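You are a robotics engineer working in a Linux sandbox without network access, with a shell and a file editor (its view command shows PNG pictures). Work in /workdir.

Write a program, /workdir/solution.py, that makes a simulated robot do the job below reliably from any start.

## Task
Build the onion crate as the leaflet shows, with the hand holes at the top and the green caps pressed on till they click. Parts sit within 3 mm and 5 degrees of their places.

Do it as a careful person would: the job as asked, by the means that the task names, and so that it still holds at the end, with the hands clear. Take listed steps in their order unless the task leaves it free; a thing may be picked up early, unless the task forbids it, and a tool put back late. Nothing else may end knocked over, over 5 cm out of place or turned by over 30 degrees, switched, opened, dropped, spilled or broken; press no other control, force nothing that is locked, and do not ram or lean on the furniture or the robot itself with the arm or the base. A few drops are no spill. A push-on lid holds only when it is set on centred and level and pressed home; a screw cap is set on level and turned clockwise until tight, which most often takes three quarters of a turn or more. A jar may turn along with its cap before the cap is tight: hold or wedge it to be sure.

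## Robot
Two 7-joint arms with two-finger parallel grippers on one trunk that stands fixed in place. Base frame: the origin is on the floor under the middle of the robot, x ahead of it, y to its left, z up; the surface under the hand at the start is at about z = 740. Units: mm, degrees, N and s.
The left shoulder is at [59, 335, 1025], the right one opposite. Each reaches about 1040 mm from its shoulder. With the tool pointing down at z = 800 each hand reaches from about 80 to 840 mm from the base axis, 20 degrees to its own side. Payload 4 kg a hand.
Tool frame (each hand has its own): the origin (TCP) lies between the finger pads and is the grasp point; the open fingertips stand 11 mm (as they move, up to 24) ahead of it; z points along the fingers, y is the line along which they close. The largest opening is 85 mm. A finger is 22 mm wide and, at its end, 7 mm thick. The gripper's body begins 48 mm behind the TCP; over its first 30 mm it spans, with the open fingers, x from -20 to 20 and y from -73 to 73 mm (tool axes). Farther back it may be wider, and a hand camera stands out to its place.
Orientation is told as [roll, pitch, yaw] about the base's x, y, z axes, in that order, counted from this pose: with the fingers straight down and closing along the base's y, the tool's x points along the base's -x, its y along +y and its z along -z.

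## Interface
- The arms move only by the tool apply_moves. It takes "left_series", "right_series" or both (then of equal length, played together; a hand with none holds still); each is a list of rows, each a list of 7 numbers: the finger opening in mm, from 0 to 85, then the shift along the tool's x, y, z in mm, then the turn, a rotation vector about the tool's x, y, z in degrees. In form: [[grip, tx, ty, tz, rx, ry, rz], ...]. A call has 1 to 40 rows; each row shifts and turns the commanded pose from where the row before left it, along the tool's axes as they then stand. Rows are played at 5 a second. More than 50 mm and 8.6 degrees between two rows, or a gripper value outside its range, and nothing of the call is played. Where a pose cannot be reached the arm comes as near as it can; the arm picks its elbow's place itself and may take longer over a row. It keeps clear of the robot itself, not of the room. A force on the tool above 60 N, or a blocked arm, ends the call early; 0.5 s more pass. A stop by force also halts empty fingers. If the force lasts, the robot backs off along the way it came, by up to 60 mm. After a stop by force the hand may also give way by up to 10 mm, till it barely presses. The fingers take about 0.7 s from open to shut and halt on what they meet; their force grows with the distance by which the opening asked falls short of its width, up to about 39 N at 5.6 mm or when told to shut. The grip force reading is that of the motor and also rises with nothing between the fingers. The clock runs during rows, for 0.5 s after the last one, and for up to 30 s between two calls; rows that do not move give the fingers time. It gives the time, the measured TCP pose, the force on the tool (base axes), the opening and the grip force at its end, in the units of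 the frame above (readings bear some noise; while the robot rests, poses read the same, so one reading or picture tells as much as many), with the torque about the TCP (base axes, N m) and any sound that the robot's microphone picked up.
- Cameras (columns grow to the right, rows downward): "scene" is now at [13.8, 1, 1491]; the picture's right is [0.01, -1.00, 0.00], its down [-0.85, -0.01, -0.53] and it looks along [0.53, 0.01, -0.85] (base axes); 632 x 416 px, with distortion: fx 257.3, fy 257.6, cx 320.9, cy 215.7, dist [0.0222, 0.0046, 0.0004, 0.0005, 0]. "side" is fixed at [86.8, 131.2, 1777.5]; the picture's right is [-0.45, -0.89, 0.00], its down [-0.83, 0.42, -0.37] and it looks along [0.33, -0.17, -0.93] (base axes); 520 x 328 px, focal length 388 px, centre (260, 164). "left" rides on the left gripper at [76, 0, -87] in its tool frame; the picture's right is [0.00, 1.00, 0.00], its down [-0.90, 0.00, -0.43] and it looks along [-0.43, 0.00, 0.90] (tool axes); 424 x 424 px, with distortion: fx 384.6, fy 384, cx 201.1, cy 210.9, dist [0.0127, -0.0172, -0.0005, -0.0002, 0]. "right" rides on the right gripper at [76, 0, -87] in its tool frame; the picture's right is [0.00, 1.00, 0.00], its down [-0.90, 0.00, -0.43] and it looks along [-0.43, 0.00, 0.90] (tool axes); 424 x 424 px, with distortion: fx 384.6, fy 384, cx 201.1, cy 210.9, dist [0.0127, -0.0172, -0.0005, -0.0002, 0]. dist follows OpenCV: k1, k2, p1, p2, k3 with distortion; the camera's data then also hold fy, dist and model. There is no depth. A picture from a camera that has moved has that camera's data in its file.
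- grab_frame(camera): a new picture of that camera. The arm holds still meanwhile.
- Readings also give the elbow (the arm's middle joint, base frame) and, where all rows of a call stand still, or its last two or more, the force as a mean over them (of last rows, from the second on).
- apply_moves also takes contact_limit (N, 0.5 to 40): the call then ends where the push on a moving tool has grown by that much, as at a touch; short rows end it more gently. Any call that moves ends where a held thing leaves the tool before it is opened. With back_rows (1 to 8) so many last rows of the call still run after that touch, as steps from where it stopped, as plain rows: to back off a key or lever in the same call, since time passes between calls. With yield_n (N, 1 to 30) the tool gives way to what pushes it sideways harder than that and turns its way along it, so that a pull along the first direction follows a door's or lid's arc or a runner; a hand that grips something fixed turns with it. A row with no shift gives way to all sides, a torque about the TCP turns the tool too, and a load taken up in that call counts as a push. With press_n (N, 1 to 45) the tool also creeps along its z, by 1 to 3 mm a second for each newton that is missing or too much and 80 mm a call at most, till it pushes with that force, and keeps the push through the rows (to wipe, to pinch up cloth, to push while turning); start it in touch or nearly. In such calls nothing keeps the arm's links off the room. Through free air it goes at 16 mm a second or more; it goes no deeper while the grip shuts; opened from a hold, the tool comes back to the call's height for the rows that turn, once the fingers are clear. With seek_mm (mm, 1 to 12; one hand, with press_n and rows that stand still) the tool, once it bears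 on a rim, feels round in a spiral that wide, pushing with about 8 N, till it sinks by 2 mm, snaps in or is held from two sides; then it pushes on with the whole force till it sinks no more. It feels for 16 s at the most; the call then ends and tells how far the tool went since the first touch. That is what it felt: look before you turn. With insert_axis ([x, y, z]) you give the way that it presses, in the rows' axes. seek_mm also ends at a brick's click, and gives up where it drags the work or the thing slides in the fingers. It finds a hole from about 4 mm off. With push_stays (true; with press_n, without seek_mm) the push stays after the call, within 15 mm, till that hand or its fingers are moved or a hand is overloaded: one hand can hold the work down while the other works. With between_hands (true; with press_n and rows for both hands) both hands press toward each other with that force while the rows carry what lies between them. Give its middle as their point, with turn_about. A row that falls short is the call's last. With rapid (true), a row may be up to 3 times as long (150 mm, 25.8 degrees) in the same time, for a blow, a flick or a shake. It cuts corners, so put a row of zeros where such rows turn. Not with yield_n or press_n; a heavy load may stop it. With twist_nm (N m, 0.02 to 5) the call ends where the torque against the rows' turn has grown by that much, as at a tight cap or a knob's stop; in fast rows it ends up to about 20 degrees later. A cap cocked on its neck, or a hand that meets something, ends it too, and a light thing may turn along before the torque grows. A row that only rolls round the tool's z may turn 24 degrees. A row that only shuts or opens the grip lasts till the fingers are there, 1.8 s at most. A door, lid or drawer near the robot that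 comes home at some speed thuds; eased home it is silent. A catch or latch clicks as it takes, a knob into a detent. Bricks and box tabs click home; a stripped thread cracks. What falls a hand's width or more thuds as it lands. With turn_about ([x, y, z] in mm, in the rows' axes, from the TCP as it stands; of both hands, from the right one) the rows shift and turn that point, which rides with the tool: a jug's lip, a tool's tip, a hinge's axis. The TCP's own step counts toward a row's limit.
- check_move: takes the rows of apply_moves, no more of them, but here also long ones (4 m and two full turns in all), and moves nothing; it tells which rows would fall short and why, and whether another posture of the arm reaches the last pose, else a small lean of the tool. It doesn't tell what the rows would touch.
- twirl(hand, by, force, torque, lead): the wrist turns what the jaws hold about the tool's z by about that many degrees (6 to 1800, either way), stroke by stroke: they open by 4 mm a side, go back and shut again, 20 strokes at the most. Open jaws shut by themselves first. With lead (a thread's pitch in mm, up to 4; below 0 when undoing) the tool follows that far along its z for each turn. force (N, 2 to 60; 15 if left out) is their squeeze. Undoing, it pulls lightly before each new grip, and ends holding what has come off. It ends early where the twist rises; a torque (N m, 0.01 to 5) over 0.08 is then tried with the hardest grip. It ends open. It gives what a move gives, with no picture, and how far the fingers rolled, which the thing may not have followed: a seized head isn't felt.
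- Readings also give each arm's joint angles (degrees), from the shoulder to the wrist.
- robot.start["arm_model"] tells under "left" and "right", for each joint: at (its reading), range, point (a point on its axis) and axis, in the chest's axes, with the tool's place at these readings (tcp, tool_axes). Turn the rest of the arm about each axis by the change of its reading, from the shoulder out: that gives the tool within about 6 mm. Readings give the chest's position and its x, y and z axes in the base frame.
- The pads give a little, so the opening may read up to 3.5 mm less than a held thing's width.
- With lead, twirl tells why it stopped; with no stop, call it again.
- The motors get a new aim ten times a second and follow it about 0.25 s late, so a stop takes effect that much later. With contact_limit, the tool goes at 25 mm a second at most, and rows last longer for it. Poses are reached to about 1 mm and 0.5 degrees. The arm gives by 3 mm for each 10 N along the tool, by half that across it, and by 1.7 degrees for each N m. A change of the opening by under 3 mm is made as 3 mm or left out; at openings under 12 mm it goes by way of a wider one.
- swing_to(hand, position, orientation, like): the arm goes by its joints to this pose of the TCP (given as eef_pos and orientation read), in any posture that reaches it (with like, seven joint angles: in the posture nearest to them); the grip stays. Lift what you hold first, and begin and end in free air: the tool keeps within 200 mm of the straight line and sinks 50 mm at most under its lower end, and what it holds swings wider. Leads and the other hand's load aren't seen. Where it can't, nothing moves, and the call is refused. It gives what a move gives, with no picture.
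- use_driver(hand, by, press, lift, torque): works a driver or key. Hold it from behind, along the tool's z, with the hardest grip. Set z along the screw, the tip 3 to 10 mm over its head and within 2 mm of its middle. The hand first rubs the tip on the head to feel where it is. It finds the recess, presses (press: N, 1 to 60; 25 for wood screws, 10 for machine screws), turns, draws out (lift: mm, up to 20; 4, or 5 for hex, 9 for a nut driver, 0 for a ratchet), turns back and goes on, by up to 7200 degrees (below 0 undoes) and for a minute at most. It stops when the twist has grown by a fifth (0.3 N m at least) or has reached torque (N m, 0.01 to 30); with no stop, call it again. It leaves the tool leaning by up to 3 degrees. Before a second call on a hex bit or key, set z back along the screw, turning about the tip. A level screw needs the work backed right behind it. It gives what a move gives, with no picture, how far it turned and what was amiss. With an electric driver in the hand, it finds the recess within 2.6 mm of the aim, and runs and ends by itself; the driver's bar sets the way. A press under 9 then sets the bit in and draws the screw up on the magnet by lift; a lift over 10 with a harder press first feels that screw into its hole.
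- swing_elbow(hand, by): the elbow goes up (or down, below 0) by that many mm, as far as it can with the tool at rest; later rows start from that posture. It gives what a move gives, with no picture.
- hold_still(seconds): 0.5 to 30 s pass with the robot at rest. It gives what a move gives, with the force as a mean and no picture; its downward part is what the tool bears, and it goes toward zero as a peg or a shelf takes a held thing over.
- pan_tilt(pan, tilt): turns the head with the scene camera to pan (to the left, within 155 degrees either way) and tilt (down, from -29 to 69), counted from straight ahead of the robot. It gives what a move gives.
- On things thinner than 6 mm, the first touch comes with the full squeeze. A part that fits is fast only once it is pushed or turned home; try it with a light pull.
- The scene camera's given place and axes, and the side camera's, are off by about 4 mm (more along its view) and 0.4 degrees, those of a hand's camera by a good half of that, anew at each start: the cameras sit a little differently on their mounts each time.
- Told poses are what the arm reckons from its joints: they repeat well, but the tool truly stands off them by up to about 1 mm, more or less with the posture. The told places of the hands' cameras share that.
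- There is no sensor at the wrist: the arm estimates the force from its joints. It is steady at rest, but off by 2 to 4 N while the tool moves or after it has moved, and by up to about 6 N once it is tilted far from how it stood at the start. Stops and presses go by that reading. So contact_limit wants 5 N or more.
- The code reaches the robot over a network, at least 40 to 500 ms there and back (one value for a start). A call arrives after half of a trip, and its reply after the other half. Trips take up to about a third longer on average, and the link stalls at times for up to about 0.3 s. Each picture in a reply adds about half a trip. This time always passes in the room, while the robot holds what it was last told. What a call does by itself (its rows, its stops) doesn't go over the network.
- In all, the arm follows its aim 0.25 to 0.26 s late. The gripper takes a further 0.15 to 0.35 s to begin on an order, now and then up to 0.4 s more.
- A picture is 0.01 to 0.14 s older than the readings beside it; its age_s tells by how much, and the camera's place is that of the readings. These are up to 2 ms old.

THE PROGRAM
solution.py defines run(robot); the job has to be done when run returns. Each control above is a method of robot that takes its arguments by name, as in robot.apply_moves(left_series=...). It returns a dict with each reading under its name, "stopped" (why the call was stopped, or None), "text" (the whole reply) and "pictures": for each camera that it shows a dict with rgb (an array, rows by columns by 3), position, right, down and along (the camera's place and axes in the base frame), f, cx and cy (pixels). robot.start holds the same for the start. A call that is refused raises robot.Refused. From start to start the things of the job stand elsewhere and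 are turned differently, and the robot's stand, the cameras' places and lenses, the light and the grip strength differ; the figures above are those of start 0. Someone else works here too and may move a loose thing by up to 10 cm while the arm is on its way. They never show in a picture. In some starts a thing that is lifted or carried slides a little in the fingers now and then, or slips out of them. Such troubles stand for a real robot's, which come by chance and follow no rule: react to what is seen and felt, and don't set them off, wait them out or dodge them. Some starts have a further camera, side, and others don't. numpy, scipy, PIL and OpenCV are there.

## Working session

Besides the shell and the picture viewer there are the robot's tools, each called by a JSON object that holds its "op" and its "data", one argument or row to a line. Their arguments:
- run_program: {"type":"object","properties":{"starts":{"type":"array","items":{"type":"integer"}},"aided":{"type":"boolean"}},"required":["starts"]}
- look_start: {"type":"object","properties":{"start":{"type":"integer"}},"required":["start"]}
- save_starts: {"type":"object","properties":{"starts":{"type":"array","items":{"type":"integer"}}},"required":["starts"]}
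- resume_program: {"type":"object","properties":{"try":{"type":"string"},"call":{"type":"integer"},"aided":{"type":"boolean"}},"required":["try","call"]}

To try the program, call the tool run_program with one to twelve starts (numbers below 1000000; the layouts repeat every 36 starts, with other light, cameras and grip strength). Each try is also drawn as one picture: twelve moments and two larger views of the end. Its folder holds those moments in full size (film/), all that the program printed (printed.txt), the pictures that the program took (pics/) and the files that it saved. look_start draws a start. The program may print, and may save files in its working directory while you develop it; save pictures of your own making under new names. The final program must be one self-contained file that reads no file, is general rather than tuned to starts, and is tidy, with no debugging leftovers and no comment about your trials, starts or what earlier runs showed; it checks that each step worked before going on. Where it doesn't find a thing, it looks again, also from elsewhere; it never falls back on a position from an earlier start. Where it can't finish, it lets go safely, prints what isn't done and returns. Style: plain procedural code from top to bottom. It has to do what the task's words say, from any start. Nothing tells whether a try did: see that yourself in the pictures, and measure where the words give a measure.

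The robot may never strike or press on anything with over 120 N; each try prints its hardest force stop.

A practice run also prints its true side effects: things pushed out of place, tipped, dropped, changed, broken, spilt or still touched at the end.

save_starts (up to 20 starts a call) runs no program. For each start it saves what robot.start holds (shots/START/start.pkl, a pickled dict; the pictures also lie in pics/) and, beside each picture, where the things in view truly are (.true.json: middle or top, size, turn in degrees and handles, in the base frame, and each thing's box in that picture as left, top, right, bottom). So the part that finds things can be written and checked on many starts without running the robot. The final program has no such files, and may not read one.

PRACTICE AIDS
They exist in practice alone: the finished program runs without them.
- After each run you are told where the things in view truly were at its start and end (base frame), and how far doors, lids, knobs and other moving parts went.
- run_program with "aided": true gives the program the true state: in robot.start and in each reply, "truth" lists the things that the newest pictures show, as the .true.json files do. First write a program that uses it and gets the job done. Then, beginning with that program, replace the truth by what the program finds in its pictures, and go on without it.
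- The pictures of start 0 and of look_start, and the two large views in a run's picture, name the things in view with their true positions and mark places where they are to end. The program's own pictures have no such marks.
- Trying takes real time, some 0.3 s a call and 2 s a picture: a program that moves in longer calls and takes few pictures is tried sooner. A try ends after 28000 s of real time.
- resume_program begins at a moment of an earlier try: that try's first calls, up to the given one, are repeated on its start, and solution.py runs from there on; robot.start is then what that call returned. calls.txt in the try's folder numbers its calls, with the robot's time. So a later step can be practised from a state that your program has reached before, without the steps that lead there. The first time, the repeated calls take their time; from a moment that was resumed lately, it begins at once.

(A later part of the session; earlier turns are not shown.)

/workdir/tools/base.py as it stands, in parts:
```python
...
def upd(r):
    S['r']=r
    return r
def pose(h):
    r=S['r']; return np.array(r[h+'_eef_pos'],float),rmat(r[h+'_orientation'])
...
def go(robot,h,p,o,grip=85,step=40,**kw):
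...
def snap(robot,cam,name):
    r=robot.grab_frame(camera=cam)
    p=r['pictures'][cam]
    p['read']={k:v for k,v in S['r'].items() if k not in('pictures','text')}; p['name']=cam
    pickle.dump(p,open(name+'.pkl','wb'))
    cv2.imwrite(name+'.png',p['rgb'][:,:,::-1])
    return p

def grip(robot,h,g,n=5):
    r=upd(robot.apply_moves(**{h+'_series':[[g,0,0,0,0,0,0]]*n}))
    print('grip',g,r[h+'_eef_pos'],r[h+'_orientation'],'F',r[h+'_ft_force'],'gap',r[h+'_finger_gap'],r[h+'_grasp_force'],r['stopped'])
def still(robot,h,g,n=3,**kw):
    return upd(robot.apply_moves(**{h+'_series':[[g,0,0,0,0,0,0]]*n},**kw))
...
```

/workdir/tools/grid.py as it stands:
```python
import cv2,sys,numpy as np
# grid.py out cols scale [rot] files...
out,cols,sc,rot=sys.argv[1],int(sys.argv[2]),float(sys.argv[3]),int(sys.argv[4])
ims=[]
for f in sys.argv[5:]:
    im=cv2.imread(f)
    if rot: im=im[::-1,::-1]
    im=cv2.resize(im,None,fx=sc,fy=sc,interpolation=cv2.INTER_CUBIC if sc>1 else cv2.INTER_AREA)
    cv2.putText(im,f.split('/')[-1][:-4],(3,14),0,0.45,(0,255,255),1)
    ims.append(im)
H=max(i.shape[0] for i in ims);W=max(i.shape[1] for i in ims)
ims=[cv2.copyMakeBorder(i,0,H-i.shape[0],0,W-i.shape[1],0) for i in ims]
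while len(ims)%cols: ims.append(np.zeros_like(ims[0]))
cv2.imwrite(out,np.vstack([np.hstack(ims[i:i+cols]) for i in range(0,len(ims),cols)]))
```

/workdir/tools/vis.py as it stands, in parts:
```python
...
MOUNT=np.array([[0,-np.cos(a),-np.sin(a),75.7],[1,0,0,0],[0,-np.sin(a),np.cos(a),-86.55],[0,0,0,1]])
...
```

```bash
cd /workdir
cat tools/base.py > solution.py; cat >> solution.py <<'E'
def things(r,n): return [t for t in r['truth'] if t['name']==n] if isinstance(r['truth'],list) else [t for t in r['truth']['things'] if t['name']==n]
def near(robot,n,p,cam):
    L=things(robot.grab_frame(camera=cam),n)
    return min(L,key=lambda t:np.linalg.norm(np.array(t['centre'])-p)) if L else None
def run(robot):
    upd(robot.start); st=robot.start
    print(robot.check_move(right_series=[[85,-500,0,0,0,0,0],[85,500,0,0,0,0,0],[85,0,0,0,0,0,-170]])if st['head pan, tilt'][0]>11 else '')
    B=things(st,'bottom board')[0]['centre']
    jobs=[('right',t,0,46,46) for t in things(st,'corner post')[:3]]+[('left',t,90,26,19) for t in things(st,'slat')[2:5]]+[('right',things(st,'end board')[0],-90,30,53)]
    for h,t,yaw,g,dz in jobs:
        c=np.array(t['centre']); o=[0,0,yaw+t['yaw']+90]
        go(robot,h,[c[0],c[1],940],o,g); go(robot,h,[c[0],c[1],920],o,g)
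        t1=near(robot,t['name'],c,h)
        if t1 is None or np.linalg.norm(t1['centre']-c)>2: print('MOVED',t,t1); continue
        go(robot,h,c+[0,0,dz],o,g,step=25); grip(robot,h,0,4) if 0 else still(robot,h,0,5)
        p=pose(h)[0]
        r=go(robot,h,p+[0,0,120],o,0,step=30)
        if not r['stopped']: r=go(robot,h,[480,B[1],p[2]+120],o,0)
        if not r['stopped']: r=go(robot,h,p+[0,0,120],o,0)
        p1=pose(h)[0]; t1=near(robot,t['name'],p1-[0,0,dz],h)
        d=np.array(t1['centre'])-p1-(c-p) if t1 else None
        if r['stopped'] or np.linalg.norm(d)>2 or t1['tilt']>1:
            print('SLIP',t['name'],d,t1,r['stopped'],r[h+'_finger_gap'],r['time_s']); snap(robot,'scene','slip'); snap(robot,h,'sliph'); return
        go(robot,h,p+[0,0,20],o,0); go(robot,h,p,o,0,step=5,contact_limit=8); still(robot,h,g,4); go(robot,h,[c[0],c[1],960],o,g)
    print('done')
E
```

```text
(no output)
```

{"op": "run_program", "data": {
  "starts": [1,2,3,7,8,11],
  "aided": true
}}

```text
start 1: the program ran to its end; ended at 70 s after 50 calls; force stops 0; side effects: crate slat2 is still touched; picture: runs/008_start1/film.png
truly, at the start (base frame, mm): bottom board middle [479.0, 42.0, 749.0], turned -85.0 degrees; slat middle [311.0, 335.0, 765.0], turned -85.0 degrees; slat middle [349.0, 338.0, 765.0], turned -85.0 degrees; slat middle [387.0, 341.0, 765.0], turned -85.0 degrees; slat middle [425.0, 344.0, 765.0], turned -85.0 degrees; slat middle [463.0, 347.0, 765.0], turned -85.0 degrees; slat middle [501.0, 350.0, 765.0], turned -85.0 degrees; top rail middle [533.0, 352.0, 761.0], turned -85.0 degrees; top rail middle [581.0, 356.0, 761.0], turned -85.0 degrees; corner post middle [419.0, -167.0, 820.0], turned -93.0 degrees; corner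 post middle [416.0, -231.0, 820.0], turned -93.0 degrees; corner post middle [413.0, -295.0, 820.0], turned -93.0 degrees; corner post middle [410.0, -359.0, 820.0], turned -93.0 degrees; end board middle [495.0, -267.0, 799.0], turned -93.0 degrees; end board middle [560.0, -270.0, 799.0], turned -93.0 degrees; ball cap middle [495.0, -137.0, 759.0], turned -29.0 degrees
truly, at the end (base frame, mm): bottom board middle [479.0, 42.0, 749.0], turned -85.0 degrees; slat middle [311.0, 335.0, 765.0], turned -85.0 degrees; slat middle [349.0, 338.0, 765.0], turned -85.0 degrees; slat middle [386.0, 339.0, 879.0], turned -85.0 degrees; slat middle [425.0, 344.0, 765.0], turned -85.0 degrees; slat middle [463.0, 347.0, 765.0], turned -85.0 degrees; slat middle [501.0, 350.0, 765.0], turned -85.0 degrees; top rail middle [533.0, 352.0, 761.0], turned -85.0 degrees; top rail middle [581.0, 356.0, 761.0], turned -85.0 degrees; corner post middle [418.0, -92.0, 774.0], turned 88.0 degrees; corner post middle [487.0, -174.0, 760.0], turned 161.0 degrees; corner post middle [413.0, -296.0, 820.0], turned -94.0 degrees; corner post middle [410.0, -359.0, 820.0], turned -93.0 degrees; end board middle [495.0, -267.0, 799.0], turned -93.0 degrees; end board middle [560.0, -270.0, 799.0], turned -93.0 degrees; ball cap middle [557.0, -91.0, 752.0], turned 66.0 degrees

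SLIP slat [ 0.5 -0.3 -6.6] {'name': 'slat', 'centre': [386.0, 339.0, 879.0], 'size': [197.0, 7.0, 34.0], 'yaw': -85.0, 'tilt': 0, 'foot_top_z': [862.0, 897.0]} None 6.7 69.7

start 2: the program ran to its end; ended at 125 s after 91 calls; force stops 0; side effects: none; picture: runs/008_start2/film.png
truly, at the start (base frame, mm): bottom board middle [585.0, -20.0, 749.0], turned -90.0 degrees; slat middle [410.0, 270.0, 765.0], turned -90.0 degrees; slat middle [448.0, 270.0, 765.0], turned -90.0 degrees; slat middle [486.0, 270.0, 765.0], turned -90.0 degrees; slat middle [524.0, 270.0, 765.0], turned -90.0 degrees; slat middle [562.0, 270.0, 765.0], turned -90.0 degrees; slat middle [600.0, 270.0, 765.0], turned -90.0 degrees; top rail middle [632.0, 270.0, 761.0], turned -90.0 degrees; top rail middle [680.0, 270.0, 761.0], turned -90.0 degrees; corner post middle [501.0, -224.0, 820.0], turned -86.0 degrees; corner post middle [505.0, -288.0, 820.0], turned -86.0 degrees; corner post middle [509.0, -352.0, 820.0], turned -86.0 degrees; corner post middle [514.0, -416.0, 820.0], turned -86.0 degrees; end board middle [587.0, -314.0, 799.0], turned -86.0 degrees; end board middle [652.0, -310.0, 799.0], turned -86.0 degrees; ball cap middle [552.0, -191.0, 759.0], turned -104.0 degrees
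truly, at the end (base frame, mm): bottom board middle [585.0, -20.0, 749.0], turned -90.0 degrees; slat middle [410.0, 270.0, 765.0], turned -90.0 degrees; slat middle [448.0, 270.0, 765.0], turned -90.0 degrees; slat middle [485.0, 271.0, 765.0], turned -90.0 degrees; slat middle [524.0, 270.0, 765.0], turned -90.0 degrees; slat middle [562.0, 270.0, 765.0], turned -90.0 degrees; slat middle [600.0, 270.0, 765.0], turned -90.0 degrees; top rail middle [632.0, 270.0, 761.0], turned -90.0 degrees; top rail middle [680.0, 270.0, 761.0], turned -90.0 degrees; corner post middle [469.0, -154.0, 757.0], turned 173.0 degrees; corner post middle [499.0, -226.0, 778.0], turned 81.0 degrees; corner post middle [508.0, -352.0, 820.0], turned -86.0 degrees; corner post middle [514.0, -416.0, 820.0], turned -86.0 degrees; end board middle [587.0, -315.0, 799.0], turned -86.0 degrees; end board middle [652.0, -310.0, 799.0], turned -86.0 degrees; ball cap middle [552.0, -191.0, 759.0], turned -104.0 degrees

done

start 3: the program ran to its end; ended at 70 s after 50 calls; force stops 0; side effects: none; picture: runs/008_start3/film.png
truly, at the start (base frame, mm): bottom board middle [545.0, 76.0, 749.0], turned -88.0 degrees; slat middle [363.0, 392.0, 765.0], turned -94.0 degrees; slat middle [401.0, 389.0, 765.0], turned -94.0 degrees; slat middle [439.0, 386.0, 765.0], turned -94.0 degrees; slat middle [477.0, 383.0, 765.0], turned -94.0 degrees; slat middle [515.0, 380.0, 765.0], turned -94.0 degrees; slat middle [553.0, 378.0, 765.0], turned -94.0 degrees; top rail middle [585.0, 375.0, 761.0], turned -94.0 degrees; top rail middle [632.0, 372.0, 761.0], turned -94.0 degrees; corner post middle [465.0, -115.0, 820.0], turned -92.0 degrees; corner post middle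 [463.0, -179.0, 820.0], turned -92.0 degrees; corner post middle [461.0, -243.0, 820.0], turned -92.0 degrees; corner post middle [458.0, -307.0, 820.0], turned -92.0 degrees; end board middle [542.0, -213.0, 799.0], turned -92.0 degrees; end board middle [607.0, -216.0, 799.0], turned -92.0 degrees; ball cap middle [389.0, -16.0, 752.0], turned 36.0 degrees
truly, at the end (base frame, mm): bottom board middle [545.0, 76.0, 749.0], turned -88.0 degrees; slat middle [363.0, 392.0, 765.0], turned -94.0 degrees; slat middle [401.0, 389.0, 765.0], turned -94.0 degrees; slat middle [439.0, 386.0, 765.0], turned -94.0 degrees; slat middle [477.0, 383.0, 765.0], turned -94.0 degrees; slat middle [515.0, 380.0, 765.0], turned -94.0 degrees; slat middle [553.0, 378.0, 765.0], turned -94.0 degrees; top rail middle [585.0, 375.0, 761.0], turned -94.0 degrees; top rail middle [632.0, 372.0, 761.0], turned -94.0 degrees; corner post middle [468.0, -38.0, 774.0], turned 88.0 degrees; corner post middle [503.0, -133.0, 760.0], turned -7.0 degrees; corner post middle [461.0, -244.0, 820.0], turned -91.0 degrees; corner post middle [458.0, -307.0, 820.0], turned -92.0 degrees; end board middle [542.0, -213.0, 799.0], turned -92.0 degrees; end board middle [607.0, -216.0, 799.0], turned -92.0 degrees; ball cap middle [389.0, -16.0, 752.0], turned 36.0 degrees

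go left [439. 386. 940.] -> [441.3, 383.6, 951.3] [0.0, -0.1, 78.1] F [-0.6, -1.2, 0.3] gap 26.0 None t 60.7 []
go left [439. 386. 920.] -> [440.3, 383.6, 948.5] [0.0, 0.0, 78.6] F [0.6, -0.4, 0.5] gap 26.0 None t 61.7 []
go left [439. 386. 784.] -> [437.8, 386.6, 878.2] [-0.3, -0.1, 81.5] F [0.1, 0.3, 0.9] gap 26.0 None t 63.7 []
go left [437.9 386.2 998.5] -> [436.6, 387.8, 898.3] [-0.6, 0.2, 81.9] F [-0.3, -0.1, 1.3] gap 0.0 None t 66.9 []
go left [480.   76.  998.5] -> [435.5, 384.9, 898.4] [-0.6, 0.2, 81.9] F [-0.3, -0.9, 0.5] gap 0.0 None t 67.8 []
go left [437.9 386.2 998.5] -> [434.3, 386.0, 909.8] [-0.6, 0.2, 82.0] F [0.2, 0.1, 1.0] gap 0.0 None t 68.8 []
SLIP slat [  3.6   0.2 -31.3] {'name': 'slat', 'centre': [439.0, 386.0, 765.0], 'size': [197.0, 7.0, 34.0], 'yaw': -94.0, 'tilt': 0, 'foot_top_z': [748.0, 782.0]} None 0.0 68.8

start 7: the program ran to its end; ended at 142 s after 91 calls; force stops 0; side effects: none; picture: runs/008_start7/film.png
truly, at the start (base frame, mm): bottom board middle [532.0, -19.0, 749.0], turned -84.0 degrees; slat middle [361.0, 274.0, 765.0], turned -88.0 degrees; slat middle [399.0, 276.0, 765.0], turned -88.0 degrees; slat middle [437.0, 277.0, 765.0], turned -88.0 degrees; slat middle [475.0, 279.0, 765.0], turned -88.0 degrees; slat middle [513.0, 280.0, 765.0], turned -88.0 degrees; slat middle [551.0, 282.0, 765.0], turned -88.0 degrees; top rail middle [583.0, 283.0, 761.0], turned -88.0 degrees; top rail middle [631.0, 285.0, 761.0], turned -88.0 degrees; corner post middle [460.0, -214.0, 820.0], turned -90.0 degrees; corner post middle [460.0, -278.0, 820.0], turned -90.0 degrees; corner post middle [460.0, -342.0, 820.0], turned -90.0 degrees; corner post middle [460.0, -406.0, 820.0], turned -90.0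 degrees; end board middle [540.0, -310.0, 799.0], turned -90.0 degrees; end board middle [605.0, -310.0, 799.0], turned -90.0 degrees; ball cap middle [403.0, -206.0, 759.0], turned -37.0 degrees
truly, at the end (base frame, mm): bottom board middle [532.0, -19.0, 749.0], turned -84.0 degrees; slat middle [361.0, 274.0, 765.0], turned -88.0 degrees; slat middle [399.0, 276.0, 765.0], turned -88.0 degrees; slat middle [438.0, 277.0, 765.0], turned -88.0 degrees; slat middle [476.0, 279.0, 765.0], turned -88.0 degrees; slat middle [514.0, 281.0, 765.0], turned -88.0 degrees; slat middle [551.0, 282.0, 765.0], turned -88.0 degrees; top rail middle [583.0, 283.0, 761.0], turned -88.0 degrees; top rail middle [631.0, 285.0, 761.0], turned -88.0 degrees; corner post middle [461.0, -138.0, 774.0], turned 90.0 degrees; corner post middle [460.0, -219.0, 795.0], turned -91.0 degrees; corner post middle [461.0, -342.0, 820.0], turned -90.0 degrees; corner post middle [460.0, -406.0, 820.0], turned -90.0 degrees; end board middle [540.0, -310.0, 799.0], turned -90.0 degrees; end board middle [605.0, -310.0, 799.0], turned -90.0 degrees; ball cap middle [403.0, -206.0, 759.0], turned -37.0 degrees

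done

start 8: the program ran to its end; ended at 123 s after 91 calls; force stops 0; side effects: none; picture: runs/008_start8/film.png
truly, at the start (base frame, mm): bottom board middle [518.0, 54.0, 749.0], turned -163.0 degrees; slat middle [360.0, 370.0, 765.0], turned -90.0 degrees; slat middle [398.0, 370.0, 765.0], turned -90.0 degrees; slat middle [436.0, 370.0, 765.0], turned -90.0 degrees; slat middle [474.0, 370.0, 765.0], turned -90.0 degrees; slat middle [512.0, 370.0, 765.0], turned -90.0 degrees; slat middle [550.0, 370.0, 765.0], turned -90.0 degrees; top rail middle [582.0, 370.0, 761.0], turned -90.0 degrees; top rail middle [630.0, 370.0, 761.0], turned -90.0 degrees; corner post middle [442.0, -128.0, 820.0], turned -88.0 degrees; corner post middle [444.0, -192.0, 820.0], turned -88.0 degrees; corner post middle [446.0, -256.0, 820.0], turned -88.0 degrees; corner post middle [448.0, -320.0, 820.0], turned -88.0 degrees; end board middle [525.0, -221.0, 799.0], turned -88.0 degrees; end board middle [590.0, -219.0, 799.0], turned -88.0 degrees; ball cap middle [495.0, -134.0, 759.0], turned 21.0 degrees
truly, at the end (base frame, mm): bottom board middle [518.0, 54.0, 749.0], turned -163.0 degrees; slat middle [360.0, 370.0, 765.0], turned -90.0 degrees; slat middle [398.0, 370.0, 765.0], turned -90.0 degrees; slat middle [435.0, 370.0, 765.0], turned -90.0 degrees; slat middle [474.0, 370.0, 765.0], turned -90.0 degrees; slat middle [512.0, 369.0, 765.0], turned -90.0 degrees; slat middle [550.0, 370.0, 765.0], turned -90.0 degrees; top rail middle [582.0, 370.0, 761.0], turned -90.0 degrees; top rail middle [630.0, 370.0, 761.0], turned -90.0 degrees; corner post middle [441.0, -53.0, 774.0], turned 92.0 degrees; corner post middle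 [439.0, -134.0, 795.0], turned -91.0 degrees; corner post middle [447.0, -256.0, 820.0], turned -88.0 degrees; corner post middle [448.0, -320.0, 820.0], turned -88.0 degrees; end board middle [525.0, -222.0, 799.0], turned -88.0 degrees; end board middle [590.0, -219.0, 799.0], turned -88.0 degrees; ball cap middle [495.0, -134.0, 759.0], turned 21.0 degrees

done

start 11: the program ran to its end; ended at 75 s after 51 calls; force stops 0; side effects: none; picture: runs/008_start11/film.png
truly, at the start (base frame, mm): bottom board middle [635.0, 130.0, 749.0], turned -90.0 degrees; slat middle [463.0, 418.0, 765.0], turned -89.0 degrees; slat middle [501.0, 419.0, 765.0], turned -89.0 degrees; slat middle [539.0, 420.0, 765.0], turned -89.0 degrees; slat middle [577.0, 421.0, 765.0], turned -89.0 degrees; slat middle [615.0, 421.0, 765.0], turned -89.0 degrees; slat middle [653.0, 422.0, 765.0], turned -89.0 degrees; top rail middle [685.0, 423.0, 761.0], turned -89.0 degrees; top rail middle [733.0, 424.0, 761.0], turned -89.0 degrees; corner post middle [561.0, -57.0, 820.0], turned -89.0 degrees; corner post middle [562.0, -121.0, 820.0], turned -89.0 degrees; corner post middle [563.0, -185.0, 820.0], turned -89.0 degrees; corner post middle [564.0, -249.0, 820.0], turned -89.0 degrees; end board middle [643.0, -152.0, 799.0], turned -89.0 degrees; end board middle [708.0, -151.0, 799.0], turned -89.0 degrees; ball cap middle [458.0, -81.0, 759.0], turned -160.0 degrees
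truly, at the end (base frame, mm): bottom board middle [635.0, 130.0, 749.0], turned -90.0 degrees; slat middle [463.0, 418.0, 765.0], turned -89.0 degrees; slat middle [501.0, 419.0, 765.0], turned -89.0 degrees; slat middle [539.0, 420.0, 765.0], turned -89.0 degrees; slat middle [577.0, 421.0, 765.0], turned -89.0 degrees; slat middle [615.0, 421.0, 765.0], turned -89.0 degrees; slat middle [653.0, 422.0, 765.0], turned -89.0 degrees; top rail middle [685.0, 423.0, 761.0], turned -89.0 degrees; top rail middle [733.0, 424.0, 761.0], turned -89.0 degrees; corner post middle [561.0, 14.0, 774.0], turned 91.0 degrees; corner post middle [560.0, -60.0, 797.0], turned -89.0 degrees; corner post middle [564.0, -186.0, 820.0], turned -89.0 degrees; corner post middle [564.0, -249.0, 820.0], turned -89.0 degrees; end board middle [643.0, -152.0, 799.0], turned -89.0 degrees; end board middle [708.0, -151.0, 799.0], turned -89.0 degrees; ball cap middle [458.0, -81.0, 759.0], turned -160.0 degrees
size': [197.0, 7.0, 34.0], 'yaw': -89.0, 'tilt': 0, 'foot_top_z': [748.0, 782.0]}, {'name': 'slat', 'centre': [615.0, 421.0, 765.0], 'size': [197.0, 7.0, 34.0], 'yaw': -89.0, 'tilt': 0, 'foot_top_z': [748.0, 782.0]}, {'name': 'slat', 'centre': [653.0, 422.0, 765.0], 'size': [197.0, 7.0, 34.0], 'yaw': -89.0, 'tilt': 0, 'foot_top_z': [748.0, 782.0]}, {'name': 'top rail', 'centre': [685.0, 423.0, 761.0], 'size': [240.0, 26.0, 10.0], 'yaw': -89.0, 'tilt': 0, 'foot_top_z': [756.0, 766.0]}, {'name': 'top rail', 'centre': [733.0, 424.0, 761.0], 'size': [240.0, 26.0, 10.0], 'yaw': -89.0, 'tilt': 0, 'foot_top_z': [756.0, 766.0]}, {'name': 'corner post', 'centre': [561.0, -57.0, 820.0], 'size': [24.0, 24.0, 140.0], 'yaw': -89.0, 'tilt': 0, 'foot_top_z': [750.0, 890.0]}, {'name': 'corner post',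 'centre': [562.0, -121.0, 820.0], 'size': [24.0, 24.0, 140.0], 'yaw': -89.0, 'tilt': 0, 'foot_top_z': [750.0, 890.0]}, {'name': 'corner post', 'centre': [563.0, -185.0, 820.0], 'size': [24.0, 24.0, 140.0], 'yaw': -89.0, 'tilt': 0, 'foot_top_z': [750.0, 890.0]}, {'name': 'corner post', 'centre': [564.0, -249.0, 820.0], 'size': [24.0, 24.0, 140.0], 'yaw': -89.0, 'tilt': 0, 'foot_top_z': [750.0, 890.0]}, {'name': 'end board', 'centre': [643.0, -152.0, 799.0], 'size': [117.0, 7.0, 102.0], 'yaw': -89.0, 'tilt': 0, 'foot_top_z': [748.0, 850.0]}, {'name': 'end board', 'centre': [708.0, -151.0, 799.0], 'size': [117.0, 7.0, 102.0], 'yaw': -89.0, 'tilt': 0, 'foot_top_z': [748.0, 850.0]}, {'name': 'ball cap', 'centre': [458.0, -81.0, 759.0], 'size': [24.0, 24.0, 23.0], 'yaw': -160.0, 'tilt': 0, 'foot_top_z': [748.0, 771.0]}], 'pictures': {}}
go left [539. 420. 940.] -> [523.6, 404.2, 969.9] [-0.2, -0.3, 64.0] F [0.8, -0.1, -0.9] gap 26.3 None t 65.2 []
go left [539. 420. 920.] -> [523.7, 405.4, 969.1] [-0.3, -0.1, 64.5] F [1.6, 0.2, -1.0] gap 26.3 None t 66.2 []
go left [539. 420. 784.] -> [523.1, 406.2, 963.0] [-0.2, -0.1, 65.0] F [1.0, 0.2, -0.4] gap 26.3 None t 67.7 []
go left [ 523.2  406.2 1083. ] -> [521.1, 406.5, 965.3] [-0.6, -0.4, 65.5] F [2.2, 0.7, -0.7] gap 0.0 None t 71.1 []
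go left [ 480.  130. 1083.] -> [519.9, 404.4, 966.3] [-0.6, -0.4, 65.5] F [1.1, 0.4, 0.0] gap 0.0 None t 72.1 []
go left [ 523.2  406.2 1083. ] -> [519.9, 404.1, 967.3] [-0.6, -0.4, 65.5] F [1.0, -0.1, -0.5] gap 0.0 None t 73.1 []
SLIP slat [-34.7   1.1  -4.3] {'name': 'slat', 'centre': [501.0, 419.0, 765.0], 'size': [197.0, 7.0, 34.0], 'yaw': -89.0, 'tilt': 0, 'foot_top_z': [748.0, 782.0]} None 0.0 73.1
```

```bash
cd /workdir; head -c 900 runs/008_start11/printed.txt; echo; python3 - <<'E'
import pickle,numpy as np
for s in range(0,36):
    st=pickle.load(open(f'shots/{s}/start.pkl','rb'))
    if s<14 or st['left_joint angles'][6]<100 or st['right_joint angles'][6]<100: print(s,np.round(st['left_joint angles']).astype(int),np.round(st['right_joint angles']).astype(int))
E
```

```text
{'stopped': None, 'text': 'right hand would fall short: row 1, 2, 3 (row 1: joint 4 at its end (1 is at the shoulder); short by 347.0 mm and 0.0 degrees; another posture of the arm reaches the last pose)', 'right hand would fall short': 'row 1, 2, 3 (row 1: joint 4 at its end (1 is at the shoulder); short by 347.0 mm and 0.0 degrees; another posture of the arm reaches the last pose)', 'truth': [{'name': 'bottom board', 'centre': [635.0, 130.0, 749.0], 'size': [244.0, 164.0, 18.0], 'yaw': -90.0, 'tilt': 0, 'foot_top_z': [740.0, 758.0]}, {'name': 'slat', 'centre': [463.0, 418.0, 765.0], 'size': [197.0, 7.0, 34.0], 'yaw': -89.0, 'tilt': 0, 'foot_top_z': [748.0, 782.0]}, {'name': 'slat', 'centre': [501.0, 419.0, 765.0], 'size': [197.0, 7.0, 34.0], 'yaw': -89.0, 'tilt': 0, 'foot_top_z': [748.0, 782.0]}, {'name': 'slat', 'centre': [539.0, 420.0, 765.0], 'size': [197.0, 7.0, 34.0], 'yaw': -89.0
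0 [-13  31 -50  81  24  79 143] [  2  21 -38  83  13  80 140]
1 [-22  24 -51  80  18  84 152] [ -2  32 -40  76  20  79 142]
2 [ -7  36 -49  80  27  76 137] [-18  33 -57  84  28  78 140]
3 [  44   22   69   88  -21   84 -155] [  0  32 -34  80  18  74 144]
4 [138 -44  81  86  44  99 129] [-26  32 -63  85  28  81 142]
5 [-31  29 -64  88  26  79 146] [ 12  22 -27  77  10  84 141]
6 [116 -40  74  94  38  97 138] [  1  32 -37  74  19  80 143]
7 [-13  29 -47  82  21  79 146] [-34  38 -77  88  37  84 135]
8 [-47  39 -91  91  39  90 136] [  2  32 -35  76  18  77 144]
9 [  14   29   51   75  -22   86 -146] [ 38  17  -7  83   2  80 136]
10 [  2  15 -27  89   7  78 150] [ -9  18 -45  86  13  81 144]
11 [  35   24   59   87  -20   81 -155] [ 13  37 -29  68  17  79 140]
12 [-42  42 -72  86  40  82 148] [  8  35 -33  68  18  82 141]
13 [  48   13   59   90  -11   84 -168] [ -3  31 -41  75  20  81 144]
24 [  30   16   42   87  -11   81 -166] [  7  34 -32  71  18  80 142]
31 [  6  34 -32  76  18  74 142] [  38   28   63   93  -25   75 -151]
33 [  42   26   66   80  -24   89 -158] [ -2  20 -39  86  13  79 142]
```

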